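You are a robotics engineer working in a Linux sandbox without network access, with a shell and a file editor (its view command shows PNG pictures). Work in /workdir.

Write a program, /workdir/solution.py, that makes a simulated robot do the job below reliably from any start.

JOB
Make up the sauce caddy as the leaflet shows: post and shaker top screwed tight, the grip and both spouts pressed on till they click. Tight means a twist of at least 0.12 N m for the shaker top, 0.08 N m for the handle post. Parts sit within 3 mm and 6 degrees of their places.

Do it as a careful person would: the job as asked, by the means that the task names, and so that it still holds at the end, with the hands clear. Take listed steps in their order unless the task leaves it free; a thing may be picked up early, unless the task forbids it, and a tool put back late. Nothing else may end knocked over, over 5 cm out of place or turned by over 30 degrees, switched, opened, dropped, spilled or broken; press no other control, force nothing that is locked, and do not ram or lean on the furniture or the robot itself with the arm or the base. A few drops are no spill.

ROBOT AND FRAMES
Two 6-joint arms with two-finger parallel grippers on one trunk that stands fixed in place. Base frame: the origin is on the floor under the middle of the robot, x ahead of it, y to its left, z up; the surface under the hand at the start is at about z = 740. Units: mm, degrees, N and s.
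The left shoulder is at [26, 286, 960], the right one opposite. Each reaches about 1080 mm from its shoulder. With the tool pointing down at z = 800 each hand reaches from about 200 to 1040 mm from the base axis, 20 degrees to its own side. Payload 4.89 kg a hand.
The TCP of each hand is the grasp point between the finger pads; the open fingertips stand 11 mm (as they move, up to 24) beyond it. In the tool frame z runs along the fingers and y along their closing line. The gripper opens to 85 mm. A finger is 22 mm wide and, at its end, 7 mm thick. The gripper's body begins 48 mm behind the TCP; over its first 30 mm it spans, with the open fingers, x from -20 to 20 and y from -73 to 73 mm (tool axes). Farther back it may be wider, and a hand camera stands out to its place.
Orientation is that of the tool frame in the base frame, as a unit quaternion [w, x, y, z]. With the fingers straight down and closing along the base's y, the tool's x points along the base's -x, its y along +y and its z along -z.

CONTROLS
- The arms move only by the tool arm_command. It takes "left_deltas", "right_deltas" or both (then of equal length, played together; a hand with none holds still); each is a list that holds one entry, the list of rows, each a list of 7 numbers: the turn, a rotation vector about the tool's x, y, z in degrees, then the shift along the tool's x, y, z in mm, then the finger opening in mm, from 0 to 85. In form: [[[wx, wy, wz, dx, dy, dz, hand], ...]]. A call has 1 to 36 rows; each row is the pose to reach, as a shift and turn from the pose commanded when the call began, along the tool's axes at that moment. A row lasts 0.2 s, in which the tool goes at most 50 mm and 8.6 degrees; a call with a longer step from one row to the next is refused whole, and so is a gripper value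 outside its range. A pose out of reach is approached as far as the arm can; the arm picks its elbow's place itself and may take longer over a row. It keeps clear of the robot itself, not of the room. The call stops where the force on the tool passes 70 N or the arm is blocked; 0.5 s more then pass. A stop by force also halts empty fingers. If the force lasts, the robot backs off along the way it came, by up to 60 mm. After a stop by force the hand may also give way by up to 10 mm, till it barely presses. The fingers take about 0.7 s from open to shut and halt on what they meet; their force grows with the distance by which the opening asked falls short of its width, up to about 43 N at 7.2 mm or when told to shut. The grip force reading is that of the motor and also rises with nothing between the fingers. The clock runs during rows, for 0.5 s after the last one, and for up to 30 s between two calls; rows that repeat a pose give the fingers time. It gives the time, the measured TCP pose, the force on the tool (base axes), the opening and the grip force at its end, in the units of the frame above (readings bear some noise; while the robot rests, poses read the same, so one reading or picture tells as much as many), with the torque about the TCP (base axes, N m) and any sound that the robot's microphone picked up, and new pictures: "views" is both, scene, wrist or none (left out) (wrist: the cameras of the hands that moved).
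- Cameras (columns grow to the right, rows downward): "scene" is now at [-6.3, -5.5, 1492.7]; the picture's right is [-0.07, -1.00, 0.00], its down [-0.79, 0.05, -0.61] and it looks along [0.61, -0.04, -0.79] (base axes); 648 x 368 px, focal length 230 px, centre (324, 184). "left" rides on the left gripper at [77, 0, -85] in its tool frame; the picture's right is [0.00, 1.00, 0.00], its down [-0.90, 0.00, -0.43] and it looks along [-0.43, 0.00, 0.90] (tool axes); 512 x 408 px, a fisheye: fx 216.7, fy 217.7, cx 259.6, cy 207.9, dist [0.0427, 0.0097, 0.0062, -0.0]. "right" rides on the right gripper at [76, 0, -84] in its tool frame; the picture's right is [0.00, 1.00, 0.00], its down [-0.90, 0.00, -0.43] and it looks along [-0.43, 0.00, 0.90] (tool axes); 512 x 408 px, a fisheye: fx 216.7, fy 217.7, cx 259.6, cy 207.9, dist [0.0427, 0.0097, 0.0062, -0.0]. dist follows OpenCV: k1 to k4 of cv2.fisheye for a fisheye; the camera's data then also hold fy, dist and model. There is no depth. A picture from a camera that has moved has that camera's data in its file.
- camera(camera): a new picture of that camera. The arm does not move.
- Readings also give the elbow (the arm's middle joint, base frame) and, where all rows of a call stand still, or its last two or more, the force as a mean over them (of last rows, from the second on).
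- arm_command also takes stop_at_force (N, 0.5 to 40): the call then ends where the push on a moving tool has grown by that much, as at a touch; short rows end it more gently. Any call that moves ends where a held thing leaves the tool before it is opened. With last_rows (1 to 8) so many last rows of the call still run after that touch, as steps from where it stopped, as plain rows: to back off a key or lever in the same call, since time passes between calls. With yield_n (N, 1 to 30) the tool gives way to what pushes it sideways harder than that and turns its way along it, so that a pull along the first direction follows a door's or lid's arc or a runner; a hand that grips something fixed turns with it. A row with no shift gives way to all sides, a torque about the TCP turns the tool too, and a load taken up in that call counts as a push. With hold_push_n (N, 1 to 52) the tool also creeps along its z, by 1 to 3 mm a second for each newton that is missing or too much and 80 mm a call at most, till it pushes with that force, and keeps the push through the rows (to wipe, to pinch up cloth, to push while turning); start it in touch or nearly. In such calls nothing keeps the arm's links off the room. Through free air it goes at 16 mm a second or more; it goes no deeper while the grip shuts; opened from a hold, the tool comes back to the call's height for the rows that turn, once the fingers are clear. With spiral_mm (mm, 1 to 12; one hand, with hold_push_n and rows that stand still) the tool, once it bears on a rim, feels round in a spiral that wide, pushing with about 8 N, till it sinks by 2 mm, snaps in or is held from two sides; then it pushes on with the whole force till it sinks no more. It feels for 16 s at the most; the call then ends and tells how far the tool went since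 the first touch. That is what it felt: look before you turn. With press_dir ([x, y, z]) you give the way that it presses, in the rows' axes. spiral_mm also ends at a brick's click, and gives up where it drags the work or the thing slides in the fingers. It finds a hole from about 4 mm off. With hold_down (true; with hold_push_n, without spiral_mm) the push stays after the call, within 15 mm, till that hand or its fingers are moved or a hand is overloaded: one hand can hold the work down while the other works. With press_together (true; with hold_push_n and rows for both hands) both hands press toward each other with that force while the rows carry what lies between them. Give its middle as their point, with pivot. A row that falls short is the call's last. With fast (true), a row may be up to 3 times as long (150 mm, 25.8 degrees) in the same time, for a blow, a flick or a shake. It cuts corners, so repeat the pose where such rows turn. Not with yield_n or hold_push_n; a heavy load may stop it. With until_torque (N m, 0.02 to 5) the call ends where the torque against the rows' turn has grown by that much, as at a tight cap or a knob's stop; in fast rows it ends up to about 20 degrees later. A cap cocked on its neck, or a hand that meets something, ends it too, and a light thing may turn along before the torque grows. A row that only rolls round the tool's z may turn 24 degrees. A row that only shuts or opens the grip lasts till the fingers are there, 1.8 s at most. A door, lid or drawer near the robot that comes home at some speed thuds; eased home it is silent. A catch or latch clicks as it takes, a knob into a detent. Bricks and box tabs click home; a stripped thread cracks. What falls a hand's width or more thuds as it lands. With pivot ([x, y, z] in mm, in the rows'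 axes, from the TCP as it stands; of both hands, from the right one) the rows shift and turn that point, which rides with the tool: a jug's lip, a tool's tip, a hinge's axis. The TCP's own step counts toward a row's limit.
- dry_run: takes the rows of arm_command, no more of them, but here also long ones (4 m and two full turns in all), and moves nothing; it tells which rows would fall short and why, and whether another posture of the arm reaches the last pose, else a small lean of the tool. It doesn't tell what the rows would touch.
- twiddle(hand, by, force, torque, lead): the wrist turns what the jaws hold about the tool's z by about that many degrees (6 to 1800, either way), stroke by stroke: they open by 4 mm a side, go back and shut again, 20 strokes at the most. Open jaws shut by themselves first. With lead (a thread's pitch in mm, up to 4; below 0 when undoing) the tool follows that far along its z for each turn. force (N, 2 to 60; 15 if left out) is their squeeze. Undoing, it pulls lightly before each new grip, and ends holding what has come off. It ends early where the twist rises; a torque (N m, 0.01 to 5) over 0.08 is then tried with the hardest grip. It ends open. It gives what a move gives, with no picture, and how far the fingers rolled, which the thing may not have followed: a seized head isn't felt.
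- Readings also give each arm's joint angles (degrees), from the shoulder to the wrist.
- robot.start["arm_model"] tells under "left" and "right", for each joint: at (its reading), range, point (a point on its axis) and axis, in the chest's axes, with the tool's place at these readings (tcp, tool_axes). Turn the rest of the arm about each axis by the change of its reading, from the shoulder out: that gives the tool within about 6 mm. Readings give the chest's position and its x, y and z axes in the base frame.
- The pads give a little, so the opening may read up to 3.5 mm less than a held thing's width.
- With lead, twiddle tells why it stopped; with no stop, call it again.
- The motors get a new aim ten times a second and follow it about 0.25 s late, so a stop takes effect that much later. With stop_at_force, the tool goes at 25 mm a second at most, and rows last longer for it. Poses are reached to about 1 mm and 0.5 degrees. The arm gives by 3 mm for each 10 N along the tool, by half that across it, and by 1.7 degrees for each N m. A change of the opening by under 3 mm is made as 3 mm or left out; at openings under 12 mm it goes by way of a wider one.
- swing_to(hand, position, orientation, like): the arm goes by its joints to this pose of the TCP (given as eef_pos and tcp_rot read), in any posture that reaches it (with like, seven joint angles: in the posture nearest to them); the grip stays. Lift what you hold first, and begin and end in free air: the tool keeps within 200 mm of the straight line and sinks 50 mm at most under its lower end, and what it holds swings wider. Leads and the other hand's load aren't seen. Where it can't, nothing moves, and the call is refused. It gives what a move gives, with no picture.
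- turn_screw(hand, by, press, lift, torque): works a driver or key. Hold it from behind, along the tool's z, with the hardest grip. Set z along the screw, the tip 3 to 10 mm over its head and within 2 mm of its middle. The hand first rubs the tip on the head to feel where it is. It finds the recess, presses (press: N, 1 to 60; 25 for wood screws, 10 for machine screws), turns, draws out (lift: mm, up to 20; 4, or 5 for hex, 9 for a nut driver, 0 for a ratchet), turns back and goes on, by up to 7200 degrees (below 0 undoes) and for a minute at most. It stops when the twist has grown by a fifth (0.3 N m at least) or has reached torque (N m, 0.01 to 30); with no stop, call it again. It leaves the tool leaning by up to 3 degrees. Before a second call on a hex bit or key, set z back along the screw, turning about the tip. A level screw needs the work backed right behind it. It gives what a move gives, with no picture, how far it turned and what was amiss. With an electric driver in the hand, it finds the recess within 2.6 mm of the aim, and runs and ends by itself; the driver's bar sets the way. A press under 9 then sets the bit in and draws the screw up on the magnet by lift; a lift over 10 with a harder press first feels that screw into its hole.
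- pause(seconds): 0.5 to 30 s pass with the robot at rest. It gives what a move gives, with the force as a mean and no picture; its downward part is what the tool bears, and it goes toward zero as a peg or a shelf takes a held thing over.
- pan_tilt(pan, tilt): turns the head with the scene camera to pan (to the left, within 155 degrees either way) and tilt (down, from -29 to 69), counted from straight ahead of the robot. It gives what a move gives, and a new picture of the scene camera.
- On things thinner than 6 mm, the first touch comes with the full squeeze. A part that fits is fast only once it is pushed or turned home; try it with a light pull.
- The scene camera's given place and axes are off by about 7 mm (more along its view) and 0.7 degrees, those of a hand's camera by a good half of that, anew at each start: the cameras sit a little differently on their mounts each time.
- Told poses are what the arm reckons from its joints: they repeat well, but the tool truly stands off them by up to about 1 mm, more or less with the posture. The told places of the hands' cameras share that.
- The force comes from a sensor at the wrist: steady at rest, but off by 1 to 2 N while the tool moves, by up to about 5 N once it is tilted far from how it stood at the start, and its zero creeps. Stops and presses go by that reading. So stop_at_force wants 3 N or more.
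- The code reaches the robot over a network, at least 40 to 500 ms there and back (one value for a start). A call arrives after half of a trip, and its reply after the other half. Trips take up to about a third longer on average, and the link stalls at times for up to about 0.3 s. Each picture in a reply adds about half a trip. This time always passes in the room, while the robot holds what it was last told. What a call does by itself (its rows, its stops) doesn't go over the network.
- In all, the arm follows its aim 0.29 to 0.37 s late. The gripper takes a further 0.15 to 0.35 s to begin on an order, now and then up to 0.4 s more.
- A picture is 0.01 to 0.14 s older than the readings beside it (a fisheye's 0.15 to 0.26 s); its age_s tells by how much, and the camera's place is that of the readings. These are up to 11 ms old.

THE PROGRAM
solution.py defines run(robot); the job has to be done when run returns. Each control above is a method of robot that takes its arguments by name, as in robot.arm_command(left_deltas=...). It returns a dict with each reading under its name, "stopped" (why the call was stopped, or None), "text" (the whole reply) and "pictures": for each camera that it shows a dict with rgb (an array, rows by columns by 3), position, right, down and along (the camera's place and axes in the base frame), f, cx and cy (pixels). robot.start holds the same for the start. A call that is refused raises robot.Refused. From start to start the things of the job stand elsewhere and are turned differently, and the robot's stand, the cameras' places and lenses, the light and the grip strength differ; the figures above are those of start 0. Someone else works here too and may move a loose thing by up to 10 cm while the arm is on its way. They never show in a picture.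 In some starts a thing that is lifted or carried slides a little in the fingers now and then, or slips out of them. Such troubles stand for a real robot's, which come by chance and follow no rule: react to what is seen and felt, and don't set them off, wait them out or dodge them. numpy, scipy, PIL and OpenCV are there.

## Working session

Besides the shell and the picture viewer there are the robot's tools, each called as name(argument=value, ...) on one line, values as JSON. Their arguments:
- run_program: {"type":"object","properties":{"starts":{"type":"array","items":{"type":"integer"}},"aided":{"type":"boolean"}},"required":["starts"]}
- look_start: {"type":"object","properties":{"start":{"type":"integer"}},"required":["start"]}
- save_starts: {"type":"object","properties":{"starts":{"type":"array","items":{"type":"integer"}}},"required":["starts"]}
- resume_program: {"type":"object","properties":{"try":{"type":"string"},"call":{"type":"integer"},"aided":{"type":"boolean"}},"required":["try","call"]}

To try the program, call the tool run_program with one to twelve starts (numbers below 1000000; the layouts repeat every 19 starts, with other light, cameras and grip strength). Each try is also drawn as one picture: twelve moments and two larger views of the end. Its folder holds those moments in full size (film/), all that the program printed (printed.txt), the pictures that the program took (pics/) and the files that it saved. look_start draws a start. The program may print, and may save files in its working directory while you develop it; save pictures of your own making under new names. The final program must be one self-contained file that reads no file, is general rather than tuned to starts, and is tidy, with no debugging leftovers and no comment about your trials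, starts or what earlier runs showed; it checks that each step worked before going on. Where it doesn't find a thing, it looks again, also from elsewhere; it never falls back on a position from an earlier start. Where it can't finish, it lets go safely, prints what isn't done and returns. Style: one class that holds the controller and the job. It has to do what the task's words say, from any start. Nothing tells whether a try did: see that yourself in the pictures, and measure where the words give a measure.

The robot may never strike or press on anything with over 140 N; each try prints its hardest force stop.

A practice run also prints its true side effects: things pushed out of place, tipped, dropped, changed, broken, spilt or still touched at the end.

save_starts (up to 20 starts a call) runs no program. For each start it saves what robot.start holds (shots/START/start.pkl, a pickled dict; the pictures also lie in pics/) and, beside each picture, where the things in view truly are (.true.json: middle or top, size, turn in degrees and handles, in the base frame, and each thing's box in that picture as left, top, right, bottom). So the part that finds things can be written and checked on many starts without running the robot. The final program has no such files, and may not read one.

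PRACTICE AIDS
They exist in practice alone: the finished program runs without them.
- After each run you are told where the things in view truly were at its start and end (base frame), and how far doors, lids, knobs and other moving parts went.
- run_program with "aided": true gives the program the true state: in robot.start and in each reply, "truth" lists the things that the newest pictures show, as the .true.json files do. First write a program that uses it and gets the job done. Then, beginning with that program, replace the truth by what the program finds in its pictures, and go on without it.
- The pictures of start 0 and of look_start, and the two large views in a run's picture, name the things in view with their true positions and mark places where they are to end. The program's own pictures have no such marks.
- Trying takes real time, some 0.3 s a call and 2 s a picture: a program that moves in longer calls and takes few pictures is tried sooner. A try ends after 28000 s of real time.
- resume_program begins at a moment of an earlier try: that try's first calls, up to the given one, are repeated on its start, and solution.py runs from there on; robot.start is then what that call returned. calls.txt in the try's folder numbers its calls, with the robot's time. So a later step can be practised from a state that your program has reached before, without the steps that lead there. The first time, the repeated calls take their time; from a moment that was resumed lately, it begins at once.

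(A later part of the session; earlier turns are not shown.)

```bash
cd /workdir; python3 -c "
import cv2, numpy as np, json, pickle
names=['wooden caddy','soy bottle','vinegar bottle','chilli pot','pepper shaker','toothpick holder','chilli pot lid','handle post','handle grip','red spout','yellow spout','shaker top','caddy leaflet']
sz={}
for s in range(19):
    t={}
    for c in ['scene','left','right']:
        for x in json.load(open(f'shots/{s}/pics/000_{c}.true.json'))['things']: t[x['name']]=x
    for n,x in t.items():
        if 'size' in x: sz.setdefault(n,set()).add((tuple(x['size']),tuple(x['foot_top_z']),x['tilt'],tuple(k for k in x if k not in ('name','centre','size','yaw','tilt','foot_top_z','box'))))
    print(s,' '.join(f\"{n.split()[0][:3] if n.split()[0] not in ('handle',) and 'lid' not in n else n.split()[-1][:4]}({int(t[n]['centre'][0])},{int(t[n]['centre'][1])})\" if n in t else n+'?' for n in names))
for n in sz: print(n,sz[n])
for s in range(19):
    d=pickle.load(open(f'shots/{s}/start.pkl','rb'))
    p=d['pictures']
    print(s,p['scene']['position'],p['scene']['f'],[ (p[h]['f'],p[h]['cx'],p[h]['cy']) for h in ('left','right')], p['left']['position']-d['left_eef_pos'])
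"
```

```text
0 woo(530,-11) soy(740,-281) vin(633,-261) chi(384,34) pep(565,235) too(425,200) lid(457,-292) post(566,-269) grip(390,-135) red(408,-205) yel(342,-40) sha(495,226) cad(712,62)
1 woo(593,-119) soy(759,-380) vin(563,-360) chi(580,54) pep(624,154) too(493,18) lid(435,-411) post(430,-273) grip(412,-49) red(353,-361) yel(419,85) sha(445,-157) cad(758,-70)
2 woo(707,1) soy(619,-231) vin(720,-202) chi(660,229) pep(626,155) too(487,72) lid(494,-278) post(701,-360) grip(598,-330) red(781,-217) yel(588,226) sha(569,-15) cad(866,45)
3 woo(697,-31) soy(557,-279) vin(803,-285) chi(602,200) pep(714,249) too(559,20) lid(627,-293) post(621,-202) grip(521,-111) red(727,-231) yel(541,82) sha(686,162) cad(865,62)
4 woo(603,58) soy(487,-166) vin(809,-318) chi(565,341) pep(454,152) too(553,208) lid(487,-263) post(589,-149) grip(589,-284) red(645,-284) yel(634,287) sha(453,249) cad(803,13)
5 woo(730,-44) soy(708,-378) vin(614,-386) chi(759,230) pep(681,197) too(727,-283) lid(647,-299) post(576,-206) grip(584,74) red(816,-309) yel(587,-122) sha(766,139) cad(922,14)
6 woo(623,-4) soy(827,-206) vin(513,-201) chi(458,312) pep(581,215) too(572,140) lid(587,-303) post(690,-204) grip(706,-307) red(472,-64) yel(500,77) sha(529,296) cad(820,100)
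7 woo(436,-67) soy(594,-106) vin(576,-188) chi(367,91) pep(470,53) too(559,173) lid(380,-424) post(426,-318) grip(367,-214) red(501,-229) yel(441,176) sha(588,8) cad(716,-55)
8 woo(515,19) soy(367,-341) vin(630,-293) chi(332,167) pep(449,-154) too(396,295) lid(522,-129) post(333,52) grip(438,161) red(392,-145) yel(550,137) sha(538,263) cad(716,45)
9 woo(645,-20) soy(537,-180) vin(794,-224) chi(640,194) pep(676,293) too(515,-328) lid(658,-286) post(501,-30) grip(491,50) red(451,-199) yel(446,-111) sha(464,117) caddy leaflet?
10 woo(436,-39) soy(402,-253) vin(602,-254) chi(378,220) pep(565,78) too(573,147) lid(718,-341) post(504,-247) grip(333,-203) red(360,-409) yel(480,178) sha(479,245) cad(692,18)
11 woo(712,-24) soy(706,-222) vin(585,-216) chi(631,224) pep(766,195) too(593,64) lid(570,-350) post(539,-48) grip(868,-277) red(697,-295) yel(734,134) sha(705,200) cad(915,28)
12 woo(681,-47) soy(828,-299) vin(639,-247) chi(517,216) pep(732,190) too(515,-80) lid(509,28) post(486,-251) grip(642,-355) red(619,114) yel(682,262) sha(524,287) cad(866,45)
13 woo(579,52) soy(450,-126) vin(442,-223) chi(493,282) pep(505,350) too(453,26) lid(600,-230) post(675,-146) grip(372,-144) red(437,108) yel(451,-23) sha(440,179) cad(762,132)
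14 woo(697,-89) soy(574,-289) vin(890,-311) chi(654,94) pep(513,75) too(546,132) lid(571,-365) post(736,-258) grip(697,-354) red(511,-178) yel(580,-57) sha(587,224) cad(866,-5)
15 woo(687,-67) soy(773,-281) vin(688,-327) chi(770,67) pep(782,212) too(659,118) lid(779,-186) post(603,-196) grip(628,50) red(540,-116) yel(547,46) sha(699,188) caddy leaflet?
16 woo(687,-75) soy(665,-254) vin(783,-292) chi(512,62) pep(698,109) too(590,89) lid(866,-302) post(687,-383) grip(595,-391) red(515,-194) yel(526,-136) sha(548,161) cad(852,-29)
17 woo(641,-78) soy(533,51) vin(880,-123) chi(576,235) pep(684,345) too(567,298) lid(765,-230) post(489,-223) grip(656,233) red(663,-223) yel(500,312) sha(576,402) cad(861,157)
18 woo(716,-11) soy(940,-321) vin(704,-207) chi(667,206) pep(777,148) too(541,183) lid(651,-279) post(859,-201) grip(567,-187) red(598,-71) yel(786,205) sha(567,-8) cad(915,74)
wooden caddy {((210.0, 128.0, 42.0), (740.0, 782.0), 0, ())}
soy bottle {((46.0, 46.0, 108.0), (740.0, 848.0), 0, ())}
vinegar bottle {((42.0, 42.0, 118.0), (740.0, 858.0), 0, ())}
chilli pot {((48.0, 48.0, 52.0), (740.0, 792.0), 0, ())}
pepper shaker {((36.0, 36.0, 73.0), (740.0, 813.0), 0, ())}
toothpick holder {((31.0, 31.0, 72.0), (740.0, 812.0), 0, ())}
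chilli pot lid {((48.0, 48.0, 28.0), (740.0, 768.0), 0, ())}
handle post {((32.0, 32.0, 146.0), (730.0, 773.0), 95, ()), ((32.0, 32.0, 146.0), (728.0, 765.0), 90, ()), ((32.0, 32.0, 146.0), (725.0, 776.0), 95, ()), ((32.0, 32.0, 146.0), (724.0, 776.0), 95, ()), ((32.0, 32.0, 146.0), (726.0, 776.0), 94, ())}
handle grip {((34.0, 34.0, 26.0), (740.0, 766.0), 0, ())}
red spout {((28.0, 28.0, 33.0), (740.0, 773.0), 0, ())}
yellow spout {((28.0, 28.0, 33.0), (740.0, 773.0), 0, ())}
shaker top {((35.0, 35.0, 18.0), (740.0, 758.0), 0, ())}
caddy leaflet {((420.0, 145.0, 287.0), (740.0, 1027.0), 0, ())}
clay lid {((56.0, 56.0, 29.0), (740.0, 769.0), 0, ())}
tea strainer {((56.0, 56.0, 50.0), (740.0, 790.0), 0, ())}
clay cup {((54.0, 53.0, 50.0), (740.0, 790.0), 0, ())}
tea tray {((250.0, 340.0, 15.0), (740.0, 755.0), 0, ())}
0 [  -6.3   -5.5 1492.7] 229.6 [(216.7, 259.6, 207.9), (216.7, 259.6, 207.9)] [-76.9  -0.7  86.2]
1 [  -5.9  -11.3 1494.1] 271.3 [(216.7, 259.6, 207.9), (216.7, 259.6, 207.9)] [-76.3   0.3  85.9]
2 [  -4.    -9.  1496.2] 282.0 [(216.7, 259.6, 207.9), (216.7, 259.6, 207.9)] [-76.8  -0.7  85.4]
3 [-1.3000e+00 -1.3000e+00  1.4996e+03] 279.3 [(216.7, 259.6, 207.9), (216.7, 259.6, 207.9)] [-77.6  -0.2  85.5]
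4 [  -3.9    6.6 1496.1] 236.7 [(216.7, 259.6, 207.9), (216.7, 259.6, 207.9)] [-76.3   0.   85.8]
5 [  -1.7  -13.6 1500.5] 265.0 [(216.7, 259.6, 207.9), (216.7, 259.6, 207.9)] [-77.2   0.5  85.9]
6 [  -2.7    1.9 1497.3] 229.0 [(216.7, 259.6, 207.9), (216.7, 259.6, 207.9)] [-78.    0.6  85.1]
7 [ -15.2  -42.5 1496.3] 221.8 [(216.7, 259.6, 207.9), (216.7, 259.6, 207.9)] [-76.8  -0.6  86. ]
8 [ -11.6   -6.6 1486.5] 263.9 [(216.7, 259.6, 207.9), (216.7, 259.6, 207.9)] [-76.4  -0.2  85.7]
9 [  -3.4   -7.8 1497. ] 297.2 [(216.7, 259.6, 207.9), (216.7, 259.6, 207.9)] [-76.5   0.   85.6]
10 [  -9.5   -8.5 1489.1] 229.1 [(216.7, 259.6, 207.9), (216.7, 259.6, 207.9)] [-77.3   0.1  85.8]
11 [  -4.5    2.4 1495. ] 227.0 [(216.7, 259.6, 207.9), (216.7, 259.6, 207.9)] [-76.3  -0.4  85.8]
12 [  -6.8    5.7 1492. ] 293.7 [(216.7, 259.6, 207.9), (216.7, 259.6, 207.9)] [-78.   -0.1  86.2]
13 [ -12.1   12.  1486.7] 261.3 [(216.7, 259.6, 207.9), (216.7, 259.6, 207.9)] [-77.6  -0.2  86. ]
14 [-9.0000e-01 -1.1200e+01  1.5012e+03] 269.1 [(216.7, 259.6, 207.9), (216.7, 259.6, 207.9)] [-76.5   0.   85.4]
15 [  -1.7   -9.5 1499.7] 295.1 [(216.7, 259.6, 207.9), (216.7, 259.6, 207.9)] [-77.4   0.4  85.9]
16 [  -2.8  -16.8 1499.7] 275.3 [(216.7, 259.6, 207.9), (216.7, 259.6, 207.9)] [-77.3   0.   86.1]
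17 [  -2.     2.  1498.4] 300.0 [(216.7, 259.6, 207.9), (216.7, 259.6, 207.9)] [-76.8   0.8  85.3]
18 [ 6.0000e-01 -2.1000e+00  1.5025e+03] 271.3 [(216.7, 259.6, 207.9), (216.7, 259.6, 207.9)] [-76.3   0.1  85.5]
```

View /workdir/runs/002_start17/pics/000_right.png

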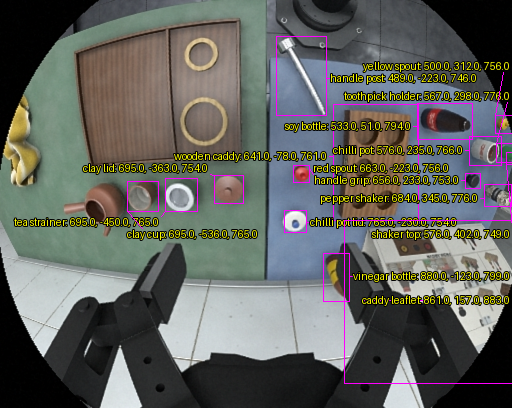

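```bash
mkdir -p /workdir/dev; cd /workdir; cat > dev/base.py <<'EOF'
import numpy as np, cv2, pickle
from scipy.spatial.transform import Rotation as Rot

def unit(v):
    v=np.asarray(v,float); return v/np.linalg.norm(v)
def quat2R(q): return Rot.from_quat([q[1],q[2],q[3],q[0]]).as_matrix()
def rotv(v): return Rot.from_rotvec(np.asarray(v,float),degrees=True).as_matrix()
DOWN=np.diag([-1.,1,-1])
def down(yaw=0,pitch=0):
    return rotv([0,0,yaw])@rotv([0,-pitch,0])@DOWN

class Bot:
    def __init__(s,robot):
        s.r=robot; s.last=robot.start; s.open={h:85. for h in('left','right')}; s.n=0; s.log=[]
        s.truth={}
        s.take(robot.start)
        for h in s.open:
            if s.last[h+'_gripper_width']<80: s.open[h]=s.last[h+'_gripper_width']
    def take(s,rep):
        if 'left_eef_pos' in rep: s.last=rep
        t=rep.get('truth')
        if t:
            for x in (t['things'] if isinstance(t,dict) else t): s.truth[x['name']]=x
        if rep.get('pictures'):
            s.log.append({k:v for k,v in rep.items()})
        return rep
    def save(s):
        pickle.dump(s.log,open('log.pkl','wb'))
    def pose(s,h): return np.array(s.last[h+'_eef_pos'],float),quat2R(s.last[h+'_tcp_rot'])
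    def rows(s,h,p,R,g,step=40,ang=7.5,n=None):
        p0,R0=s.pose(h)
        d=R0.T@(np.asarray(p,float)-p0); w=Rot.from_matrix(R0.T@R).as_rotvec(degrees=True)
        n=n or max(1,int(np.ceil(max(np.linalg.norm(d)/step,np.linalg.norm(w)/ang))))
        return [list(map(float,[*(w*k/n),*(d*k/n),g])) for k in range(1,n+1)]
    def cmd(s,h,rows,**kw):
        return s.take(s.r.arm_command(**{h+'_deltas':[rows]},**kw))
    def move(s,h,p,R=None,g=None,step=40,hold=1,**kw):
        if R is None: R=s.pose(h)[1]
        if g is not None: s.open[h]=g
        rows=s.rows(h,p,R,s.open[h],step)
        while len(rows)>34:
            s.cmd(h,rows[:30]); rows=s.rows(h,p,R,s.open[h],step)
        rep=s.cmd(h,rows+[rows[-1]]*hold,**kw)
        if rep['stopped']: print('stopped',rep['stopped'])
        return rep
    def grip(s,h,g,**kw):
        s.open[h]=g
        return s.cmd(h,[[0,0,0,0,0,0,g]],**kw)
    def show(s,h,tag=''):
        l=s.last
        print(tag,'t',l['time_s'],h,l[h+'_eef_pos'],'F',l[h+'_contact_force'],'T',l[h+'_ft_torque'],'w',l[h+'_gripper_width'],'ff',l[h+'_finger_force'],'q',l[h+'_joint angles'],'stop',l['stopped'],{k:v for k,v in l.items() if not k.startswith(('left_','right_','chest','head')) and k not in('text','pictures','truth','time_s','stopped','arm_model')})
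    def cam_pose(s,h,campos,along,yaw=0):
        pass
    def look(s,h):
        return s.take(s.r.camera(camera=h))
EOF
cat > dev/e1.py <<'EOF'
def run(robot):
    b=Bot(robot)
    print(type(robot.start.get('truth')))
    h='left'
    R=down(0,50)
    print(R)
    cam=np.array([77,0,-85.])
    n=np.array([-0.966,0,0.259]); up=np.array([0.259,0,0.966]); o=np.array([640,62,740.])
    b.move(h,[500,135,1050],down())
    b.move(h,[520,135,1050],R)
    for u,v in [(60,150),(230,150),(230,50),(230,-50),(230,-150),(140,-150),(140,-50),(140,50),(140,150)]:
        if u<100: continue
        c=o+up*u+np.array([0,v,0])+n*150
        rep=b.move(h,c-R@cam,R,views='wrist'); b.show(h)
    print(rep['text'])
    b.move(h,[500,135,1050],R)
    b.move(h,[500,135,1050],down())
    rep=b.look(h); print(rep.keys(),rep['text'])
    b.save()
EOF
cat dev/base.py dev/e1.py > solution.py
```

```text
(no output)
```

run_program(starts=[0], aided=true)

```text
start 0: the program ran to its end; ended at 21 s after 13 calls; force stops 0; side effects: none; picture: runs/003_start0/film.png
truly, at the start (base frame, mm): wooden caddy middle [530.0, -11.0, 761.0], turned -90.0 degrees; soy bottle middle [740.0, -281.0, 794.0], turned -55.0 degrees; vinegar bottle middle [633.0, -261.0, 799.0], turned 88.0 degrees; chilli pot middle [384.0, 34.0, 766.0], turned -115.0 degrees; pepper shaker middle [565.0, 235.0, 776.0], turned 20.0 degrees; toothpick holder middle [425.0, 200.0, 776.0], turned 49.0 degrees; chilli pot lid middle [457.0, -292.0, 754.0], turned -19.0 degrees; handle post middle [566.0, -269.0, 751.0], turned 98.0 degrees; handle grip middle [390.0, -135.0, 753.0], turned -117.0 degrees; red spout middle [408.0, -205.0, 756.0], turned 28.0 degrees; yellow spout middle [342.0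, -40.0, 756.0], turned -79.0 degrees; shaker top middle [495.0, 226.0, 749.0], turned -170.0 degrees; caddy leaflet middle [712.0, 62.0, 883.0], turned -88.0 degrees; clay lid middle [545.0, -463.0, 754.0], turned -90.0 degrees; tea strainer middle [545.0, -550.0, 765.0], turned -90.0 degrees; clay cup middle [545.0, -636.0, 765.0], turned -90.0 degrees
truly, at the end (base frame, mm): wooden caddy middle [530.0, -11.0, 761.0], turned -90.0 degrees; soy bottle middle [740.0, -281.0, 794.0], turned -55.0 degrees; vinegar bottle middle [633.0, -261.0, 799.0], turned 88.0 degrees; chilli pot middle [384.0, 34.0, 766.0], turned -115.0 degrees; pepper shaker middle [565.0, 235.0, 776.0], turned 20.0 degrees; toothpick holder middle [425.0, 200.0, 776.0], turned 49.0 degrees; chilli pot lid middle [457.0, -292.0, 754.0], turned -19.0 degrees; handle post middle [566.0, -269.0, 751.0], turned 98.0 degrees; handle grip middle [390.0, -135.0, 753.0], turned -117.0 degrees; red spout middle [408.0, -205.0, 756.0], turned 28.0 degrees; yellow spout middle [342.0, -40.0, 756.0], turned -79.0 degrees; shaker top middle [495.0, 226.0, 749.0], turned -170.0 degrees; caddy leaflet middle [712.0, 62.0, 883.0], turned -88.0 degrees; clay lid middle [545.0, -463.0, 754.0], turned -90.0 degrees; tea strainer middle [545.0, -550.0, 765.0], turned -90.0 degrees; light switch rocker middle [786.0, 150.0, 1243.0], turned to 7.0 degrees (shut -7.0, open 7.0)
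truly, parts that move: door lever turns from 0 (shut) to 40 (open) degrees: -0 at the start, -0 to -0 on the way, -0 at the end; light switch rocker turns from -7 (shut) to 7 (open) degrees: 7 at the start, 7 to 7 on the way, 7 at the end
16.1, 0.0, 120.2, 185.7, 97.3, 6.0] stop None {"left joints allow a turn about the tool's z of": [180.0, -170.0]}
 t 7.3 left [668.8, 112.4, 1005.1] F [0.5, -0.8, -0.1] T [0.07, 0.0, 0.16] w 85.2 ff 0.0 q [21.1, 21.3, 0.0, 112.2, 181.7, 105.9, 13.9] stop None {"left joints allow a turn about the tool's z of": [190.0, -160.0]}
 t 8.8 left [669.3, 11.4, 1005.4] F [0.5, -0.7, -0.4] T [0.06, -0.04, 0.15] w 85.2 ff 0.1 q [30.8, 27.8, 0.0, 101.1, 174.6, 113.2, 21.0] stop None {"left joints allow a turn about the tool's z of": [190.0, -150.0]}
 t 10.2 left [669.2, -88.0, 1005.0] F [0.5, -0.7, -0.4] T [0.05, -0.05, 0.15] w 85.2 ff 0.1 q [38.5, 35.4, 0.0, 87.7, 166.1, 118.6, 27.1] stop None {"left joints allow a turn about the tool's z of": [200.0, -140.0]}
 t 11.7 left [645.8, -87.5, 918.5] F [0.6, -1.3, 0.2] T [0.12, 0.03, 0.22] w 85.2 ff 0.0 q [39.8, 41.0, 0.0, 93.4, 177.0, 119.4, 28.1] stop None {"left joints allow a turn about the tool's z of": [200.0, -140.0]}
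 t 13.2 left [646.1, 12.0, 918.6] F [0.4, -1.6, 0.0] T [0.13, -0.02, 0.25] w 85.2 ff 0.2 q [32.0, 34.6, 0.0, 106.9, 186.9, 114.0, 21.9] stop None {"left joints allow a turn about the tool's z of": [190.0, -150.0]}
 t 14.7 left [646.4, 111.6, 918.9] F [0.5, -1.6, -0.2] T [0.13, -0.03, 0.24] w 85.2 ff 0.1 q [22.2, 29.2, 0.0, 117.7, 194.3, 106.7, 14.7] stop None {"left joints allow a turn about the tool's z of": [190.0, -160.0]}
 t 16.2 left [645.7, 212.6, 918.5] F [0.6, -1.8, -0.5] T [0.14, -0.06, 0.27] w 85.2 ff 0.0 q [10.2, 25.4, 0.0, 126.7, 201.7, 97.8, 6.5] stop None {"left joints allow a turn about the tool's z of": [180.0, -160.0]}
time_s: 16.2
left_eef_pos: [645.7, 212.6, 918.5]
left_tcp_rot: [0.423, 0.0, 0.906, 0.001]
left_contact_force: [0.6, -1.8, -0.5]
left_ft_torque: [0.14, -0.06, 0.27]
left_gripper_width: 85.2
left_finger_force: 0.0
left_joint angles: [10.2, 25.4, 0.0, 126.7, 201.7, 97.8, 6.5]
left_elbow: [237.9, 381.0, 1344.0]
right_eef_pos: [558.4, -365.6, 1037.5]
right_tcp_rot: [0.0, 0.0, 1.0, 0.0]
right_contact_force: [-0.9, -0.8, 0.8]
right_ft_torque: [0.12, -0.13, -0.01]
right_gripper_width: 85.2
right_finger_force: 0.0
right_joint angles: [-9.3, 0.7, 0.0, 104.9, 105.6, 90.0, -9.3]
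right_elbow: [67.1, -414.0, 1384.9]
left joints allow a turn about the tool's z of: [180.0, -160.0]
chest position: [-0.1, -0.0, 960.1]
chest axes: [[1.0, 0.0001, 0.0], [-0.0001, 1.0, 0.0001], [0.0, -0.0001, 1.0]]
head pan, tilt: [-3.9, 52.2]
dict_keys(['stopped', 'text', 'taken', 'truth', 'pictures']) taken
```

```bash
cd /workdir; ls runs/003_start0 runs/003_start0/pics; cat runs/003_start0/calls.txt | cut -c1-200; head -c 1200 runs/003_start0/printed.txt
cat > dev/viz.py <<'EOF'
import cv2, numpy as np, pickle, json, glob
def load(png):
    c=json.load(open(png[:-4]+'.json'))
    c={k:(np.array(v) if isinstance(v,list) else v) for k,v in c.items()}
    c['rgb']=cv2.imread(png)[:,:,::-1].copy(); return c
def proj(c,P):
    d=np.asarray(P,float)-c['position']
    x,y,z=d@c['right'],d@c['down'],d@c['along']
    if c.get('model')=='fisheye':
        r=np.hypot(x,y)+1e-9; t=np.arctan2(r,z); k=c['dist']
        td=t*(1+k[0]*t**2+k[1]*t**4+k[2]*t**6+k[3]*t**8)
        return np.stack([c['cx']+c['f']*td*x/r,c['cy']+c['fy']*td*y/r],-1)
    return np.stack([c['cx']+c['f']*x/z,c['cy']+c['f']*y/z],-1)
def plane(c,o,ex,ey,w,h,s):
    u,v=np.meshgrid(np.arange(int(w*s))/s-w/2,np.arange(int(h*s))/s-h/2)
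    P=np.asarray(o,float)+u[...,None]*np.asarray(ex)+v[...,None]*np.asarray(ey)
    m=proj(c,P).astype(np.float32)
    return cv2.remap(c['rgb'],m[...,0],m[...,1],cv2.INTER_CUBIC)
def save(n,im): cv2.imwrite(n,im[:,:,::-1])
def grid(ims,n):
    ims=list(ims)
    while len(ims)%n: ims.append(ims[0]*0)
    return np.vstack([np.hstack(ims[i:i+n]) for i in range(0,len(ims),n)])
EOF
python3 -c "
import sys; sys.path.insert(0,'dev')
from viz import *
n=np.array([-0.966,0,0.259]); up=np.array([0.259,0,0.966]); o=np.array([640,62,740.])
fs=sorted(glob.glob('runs/003_start0/pics/*left.png')); print(fs)
ims=[]
for f in fs:
    c=load(f)
    if abs(c['along']@n)<0.9: continue
    d=(c['position']-o)@n
    ims.append(plane(c,c['position']-n*d-up*35,[0,-1,0],-up,150,180,3.3))
ims=[np.clip(i*1.5,0,255).astype(np.uint8) for i in ims]
save('/tmp/a.png',grid(ims[:4]+ims[4:8][::-1],4))
"
```

```text
runs/003_start0:
calls.txt
film
film.png
log.pkl
pics
printed.txt
solution.py

runs/003_start0/pics:
000_left.json
000_left.png
000_right.json
000_right.png
000_scene.json
000_scene.png
003_left.json
003_left.png
005_left.json
005_left.png
006_left.json
006_left.png
007_left.json
007_left.png
008_left.json
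008_left.png
010_left.json
010_left.png
011_left.json
011_left.png
012_left.json
012_left.png
016_left.json
016_left.png
1 1.7 s arm_command
2 3.9 s arm_command
3 5.8 s arm_command
4 7.3 s arm_command
5 8.8 s arm_command
6 10.2 s arm_command
7 11.7 s arm_command
8 13.2 s arm_command
9 14.7 s arm_command
10 16.2 s arm_command
11 18.3 s arm_command
12 20.5 s arm_command
13 20.6 s camera
<class 'list'>
[[-0.64278761  0.          0.76604444]
 [ 0.          1.          0.        ]
 [-0.76604444  0.         -0.64278761]]
 t 5.8 left [670.1, 211.3, 1005.1] F [0.3, -1.3, -0.2] T [0.11, -0.02, 0.21] w 85.2 ff 0.0 q [9.7, 16.1, 0.0, 120.2, 185.7, 97.3, 6.0] stop None {"left joints allow a turn about the tool's z of": [180.0, -170.0]}
 t 7.3 left [668.8, 112.4, 1005.1] F [0.5, -0.8, -0.1] T [0.07, 0.0, 0.16] w 85.2 ff 0.0 q [21.1, 21.3, 0.0, 112.2, 181.7, 105.9, 13.9] stop None {"left joints allow a turn about the tool's z of": [190.0, -160.0]}
 t 8.8 left [669.3, 11.4, 1005.4] F [0.5, -0.7, -0.4] T [0.06, -0.04, 0.15] w 85.2 ff 0.1 q [30.8, 27.8, 0.0, 101.1, 174.6, 113.2, 21.0] stop None {"left joints allow a turn about the tool's z of": [190.0, -150.0]}
 t 10.2 left [669.2, -88.0, 1005.0] F [0.5, -0.7, -0.4] T [0.05, -0.05, 0.15] w 85.2 ff 0.1 q [38.5, 35.4, 0.0, 87.7, 166.1, 118.6, 27.1] stop None {"left joints allow a turn about the tool's z of": [200.0, -140.0]}
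 t 11.7 left [645.8, -87.5, 918.5] F [0.6, -1.3, 0.2] T [0.12, 0.03, 0.22] w 85.2 ff 0.0 q [39.8, 41.0, 0.0, 93.4, 177.0, 119.4, 28.1] stop None {"left joints allow a turn about the tool's z of": [200.0, -140.['runs/003_start0/pics/000_left.png', 'runs/003_start0/pics/003_left.png', 'runs/003_start0/pics/005_left.png', 'runs/003_start0/pics/006_left.png', 'runs/003_start0/pics/007_left.png', 'runs/003_start0/pics/008_left.png', 'runs/003_start0/pics/010_left.png', 'runs/003_start0/pics/011_left.png', 'runs/003_start0/pics/012_left.png', 'runs/003_start0/pics/016_left.png']
```

View /tmp/a.png

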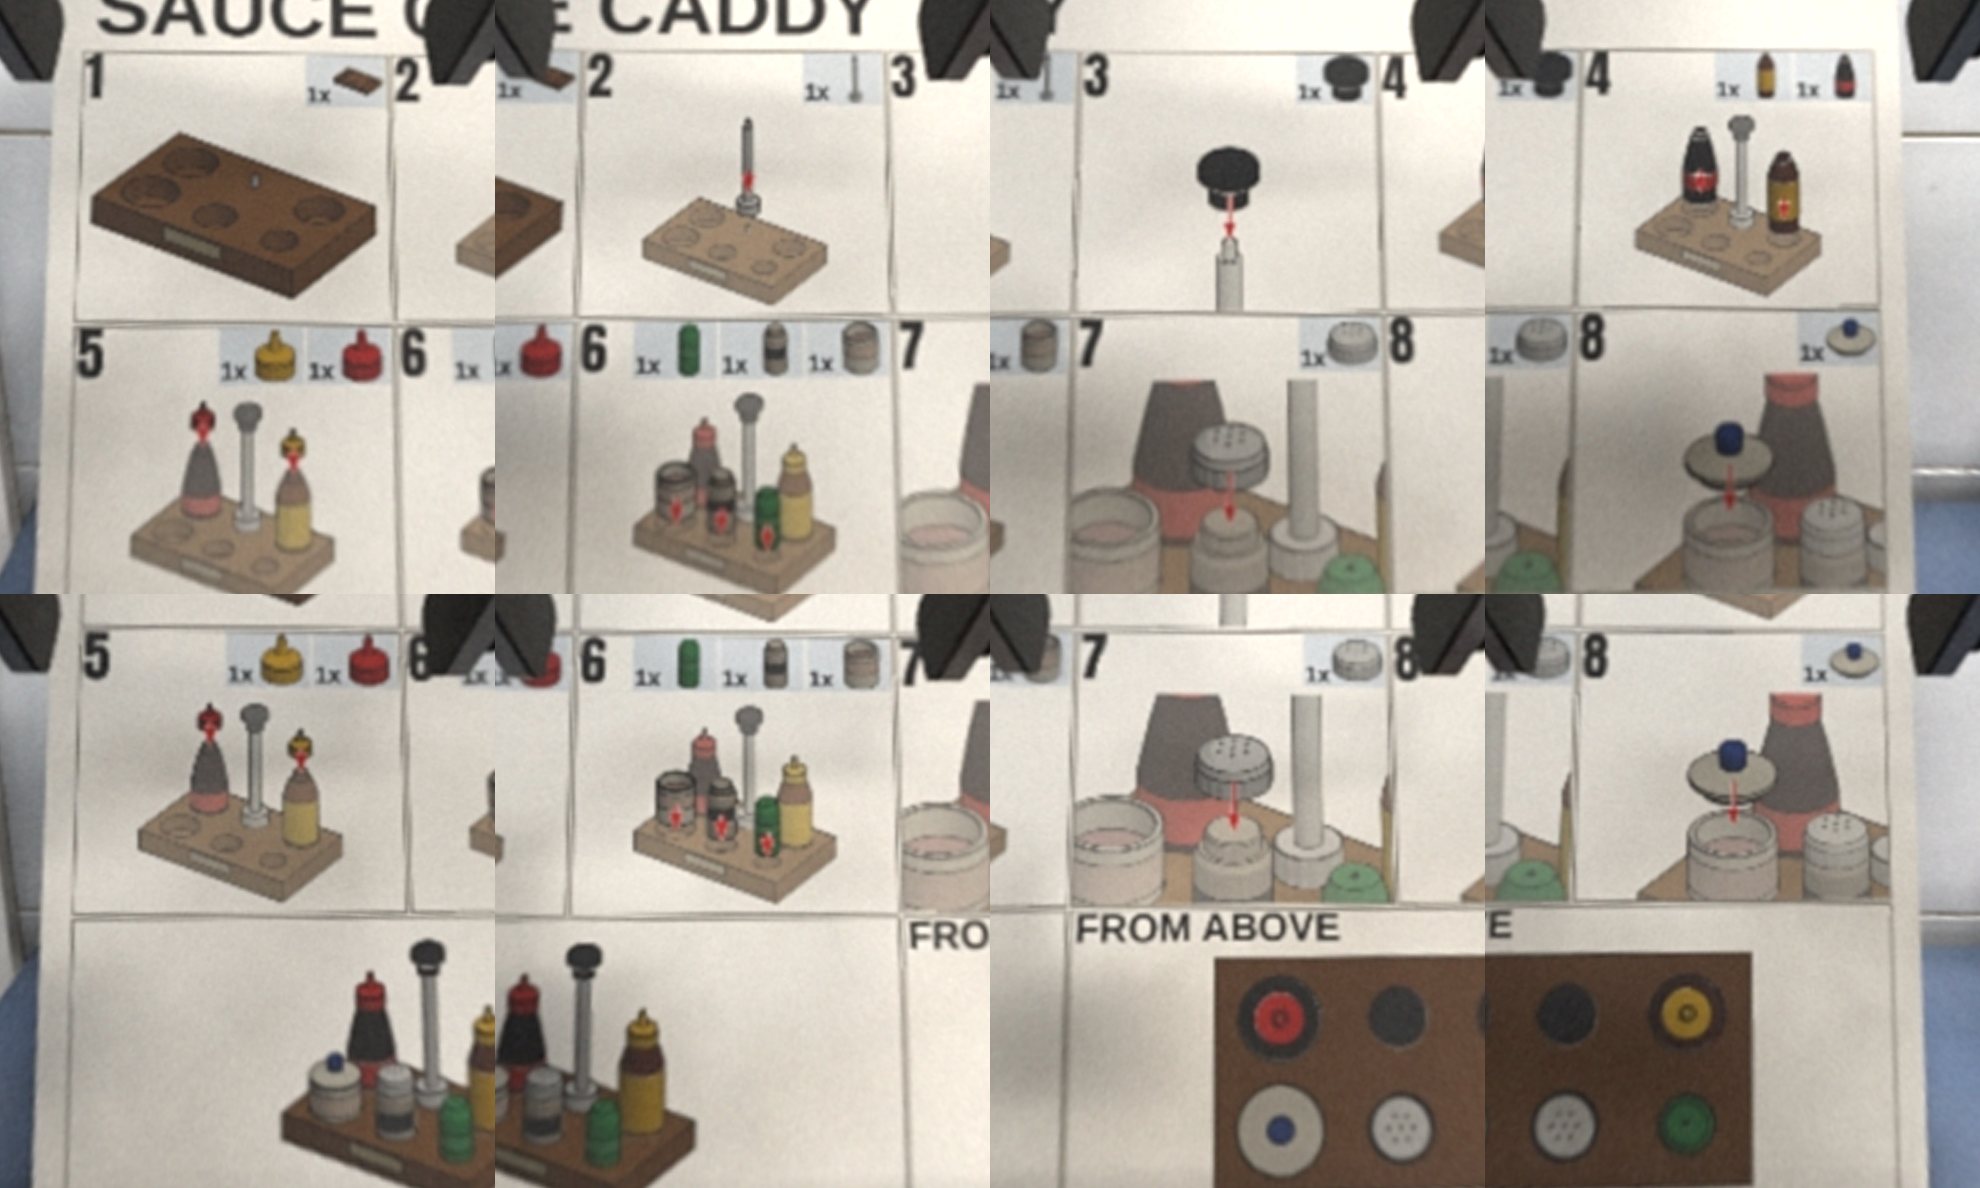

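View /workdir/runs/003_start0/film.png

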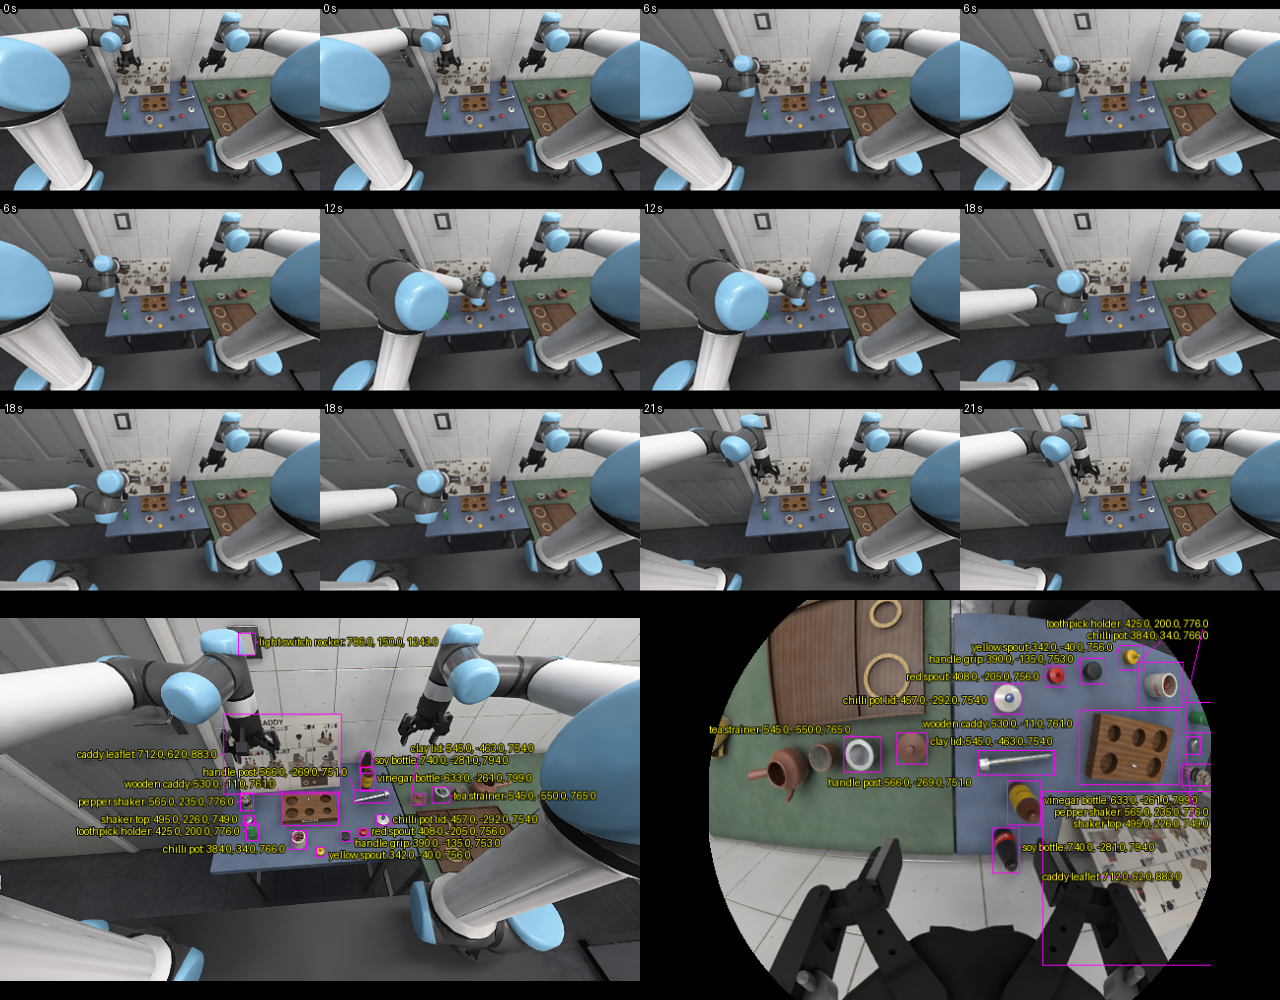

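```bash
cd /workdir; cat > dev/e2.py <<'EOF'
def run(robot):
    b=Bot(robot)
    T={k:np.array(v['centre']) for k,v in b.truth.items() if 'centre' in v}
    cam=np.array([77,0,-85.]); al=np.array([-0.43,0,0.903])
    def view(h,target,yaw,pitch,dist,off=12):
        R=down(yaw,pitch)
        d=R@rotv([0,-off,0])@al
        p=np.array(target)-d*dist-R@cam
        p0,R0=b.pose(h)
        if p0[2]<900: b.move(h,[p0[0],p0[1],900],hold=0)
        b.move(h,[p[0],p[1],max(p[2],900)],R,hold=0)
        rep=b.move(h,p,R,hold=2,views='wrist'); rep['tag']=(h,list(target),yaw,pitch,dist); b.log[-1]['tag']=rep['tag']; b.show(h)
    b.move('left',[450,350,1050],down())
    h='right'
    c=np.array([530,-11,782.])
    for yaw,pitch,dist in [(0,0,200),(0,0,280),(60,0,220),(-60,0,220),(90,0,240),(-90,0,240),(0,25,220),(0,-15,200)]:
        view(h,c,yaw,pitch,dist,0)
    for n,yaw in [('handle post',8),('chilli pot lid',0),('red spout',0),('handle grip',0),('chilli pot',0)]:
        view(h,T[n],yaw,0,165,14)
        view(h,T[n],yaw,45,150,8)
    view(h,T['vinegar bottle'],0,45,185,8)
    view(h,T['vinegar bottle']+[0,0,50],0,0,165,14)
    view(h,T['soy bottle'],45,45,185,8)
    b.move(h,[560,-350,1000],down())
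    h='left'
    for n,yaw in [('shaker top',-35),('pepper shaker',-35),('toothpick holder',-20)]:
        view(h,T[n]+[0,0,20],yaw,0,170,14)
        view(h,T[n],yaw,45,165,8)
    b.move(h,[450,350,1050],down())
    b.save()
EOF
cat dev/base.py dev/e2.py > solution.py
```

```text
(no output)
```

run_program(starts=[0], aided=true)

```text
start 0: the program ran to its end; ended at 135 s after 79 calls; force stops 0; side effects: none; picture: runs/004_start0/film.png
truly, at the start (base frame, mm): wooden caddy middle [530.0, -11.0, 761.0], turned -90.0 degrees; soy bottle middle [740.0, -281.0, 794.0], turned -55.0 degrees; vinegar bottle middle [633.0, -261.0, 799.0], turned 88.0 degrees; chilli pot middle [384.0, 34.0, 766.0], turned -115.0 degrees; pepper shaker middle [565.0, 235.0, 776.0], turned 20.0 degrees; toothpick holder middle [425.0, 200.0, 776.0], turned 49.0 degrees; chilli pot lid middle [457.0, -292.0, 754.0], turned -19.0 degrees; handle post middle [566.0, -269.0, 751.0], turned 98.0 degrees; handle grip middle [390.0, -135.0, 753.0], turned -117.0 degrees; red spout middle [408.0, -205.0, 756.0], turned 28.0 degrees; yellow spout middle [342.0, -40.0, 756.0], turned -79.0 degrees; shaker top middle [495.0, 226.0, 749.0], turned -170.0 degrees; caddy leaflet middle [712.0, 62.0, 883.0], turned -88.0 degrees; clay lid middle [545.0, -463.0, 754.0], turned -90.0 degrees; tea strainer middle [545.0, -550.0, 765.0], turned -90.0 degrees; clay cup middle [545.0, -636.0, 765.0], turned -90.0 degrees
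truly, at the end (base frame, mm): wooden caddy middle [530.0, -11.0, 761.0], turned -90.0 degrees; soy bottle middle [740.0, -281.0, 794.0], turned -55.0 degrees; vinegar bottle middle [633.0, -261.0, 799.0], turned 88.0 degrees; chilli pot middle [384.0, 34.0, 766.0], turned -115.0 degrees; pepper shaker middle [565.0, 235.0, 776.0], turned 20.0 degrees; toothpick holder middle [425.0, 199.0, 776.0], turned 49.0 degrees; chilli pot lid middle [457.0, -292.0, 754.0], turned -19.0 degrees; handle post middle [566.0, -269.0, 751.0], turned 98.0 degrees; handle grip middle [390.0, -135.0, 753.0], turned -117.0 degrees; red spout middle [408.0, -205.0, 756.0], turned 28.0 degrees; yellow spout middle [342.0, -40.0, 756.0], turned -79.0 degrees; shaker top middle [495.0, 226.0, 749.0], turned -170.0 degrees; clay lid middle [545.0, -463.0, 754.0], turned -90.0 degrees; tea strainer middle [545.0, -550.0, 765.0], turned -90.0 degrees; clay cup middle [545.0, -636.0, 765.0], turned -90.0 degrees; tea tray middle [360.0, -605.0, 747.0], turned 0.0 degrees
truly, parts that move: door lever turns from 0 (shut) to 40 (open) degrees: -0 at the start, -0 to -0 on the way, -0 at the end
3.0), np.float64(-261.0), np.float64(849.0)], 0, 0, 165)}
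 t 105.4 right [692.8, -327.4, 824.7] F [1.2, -1.4, 0.8] T [0.1, 0.17, 0.17] w 85.2 ff 0.0 q [-18.3, 34.2, 0.0, 120.9, 179.2, 50.9, -54.8] stop None {"right joints allow a turn about the tool's z of": [230.0, -120.0], 'tag': ('right', [np.float64(740.0), np.float64(-281.0), np.float64(794.0)], 45, 45, 185)}
 t 111.4 left [469.7, 244.2, 816.0] F [0.2, -0.3, 1.9] T [-0.03, 0.11, -0.01] w 85.2 ff 0.3 q [5.4, 12.7, 0.0, 131.0, 143.4, 89.4, -29.3] stop None {"left joints allow a turn about the tool's z of": [140.0, -200.0], 'tag': ('left', [np.float64(495.0), np.float64(226.0), np.float64(769.0)], -35, 0, 170)}
 t 115.4 left [456.7, 252.7, 891.3] F [-0.1, -1.4, -0.1] T [0.11, -0.07, 0.19] w 85.2 ff 0.1 q [-15.2, 4.0, 0.0, 158.8, 195.2, 57.0, -40.8] stop None {'left hand out of reach, approached as far as the arm can': "row 1 (row 1: the arm would meet the robot's body; short by 22.0 mm and 0.0 degrees)", "left joints allow a turn about the tool's z of": [130.0, -210.0], 'tag': ('left', [np.float64(495.0), np.float64(226.0), np.float64(749.0)], -35, 45, 165)}
 t 119.6 left [539.4, 252.7, 841.6] F [-0.2, 0.2, 0.1] T [-0.03, -0.03, 0.01] w 85.2 ff 0.0 q [3.9, 16.4, 0.0, 120.0, 136.3, 89.9, -31.0] stop None {"left joints allow a turn about the tool's z of": [140.0, -200.0], 'tag': ('left', [np.float64(565.0), np.float64(235.0), np.float64(796.0)], -35, 0, 170)}
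 t 124.3 left [526.0, 261.8, 803.0] F [0.4, -1.4, -0.1] T [0.11, -0.02, 0.16] w 85.2 ff 0.1 q [-13.5, 34.7, 0.0, 148.6, 217.1, 57.9, -38.5] stop None {"left joints allow a turn about the tool's z of": [130.0, -210.0], 'tag': ('left', [np.float64(565.0), np.float64(235.0), np.float64(776.0)], -35, 45, 165)}
 t 129.1 left [396.2, 210.0, 842.2] F [-0.1, 0.1, 0.3] T [-0.01, -0.01, 0.01] w 85.2 ff 0.1 q [12.0, 2.8, 0.0, 137.2, 139.9, 89.7, -8.1] stop None {"left joints allow a turn about the tool's z of": [160.0, -180.0], 'tag': ('left', [np.float64(425.0), np.float64(200.0), np.float64(796.0)], -20, 0, 170)}
 t 132.9 left [384.7, 214.6, 900.8] F [0.4, -1.4, -0.6] T [0.13, -0.05, 0.13] w 85.2 ff 0.2 q [6.5, -10.1, 0.0, 158.9, 182.9, 82.1, -11.3] stop None {'left hand out of reach, approached as far as the arm can': "row 1 (row 1: the arm would meet the robot's body; short by 33.0 mm and 3.0 degrees)", "left joints allow a turn about the tool's z of": [160.0, -180.0], 'tag': ('left', [np.float64(425.0), np.float64(200.0), np.float64(776.0)], -20, 45, 165)}
```

```bash
cd /workdir; cat >> dev/viz.py <<'EOF'
def pinhole(c,target,half,px=480,up=(0,0,1)):
    d=np.asarray(target,float)-c['position']; d/=np.linalg.norm(d)
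    if abs(d[2])>0.9: up=-c['down']
    ex=np.cross(d,up); ex/=np.linalg.norm(ex); ey=np.cross(d,ex)
    return plane(c,target,ex,ey,2*half,2*half,px/(2*half))[:px,:px]
EOF
python3 -c "
import sys; sys.path.insert(0,'dev')
from viz import *
L=pickle.load(open('runs/004_start0/log.pkl','rb'))[1:]
ims=[];big=[]
for r in L:
    t=r['tag']; c=r['pictures'][t[0]]
    if t[1][0]==530: big.append(c['rgb']); continue
    half=85 if t[1][0]==566 else 70 if t[1][0] in(633,740) else 50 if t[1][0] in (565,425) else 35
    ims.append(np.clip(pinhole(c,t[1],half,400)*1.3,0,255).astype(np.uint8))
save('/tmp/a.png',grid(ims,5)); save('/tmp/b.png',grid(big,4))
"
```

```text
(no output)
```

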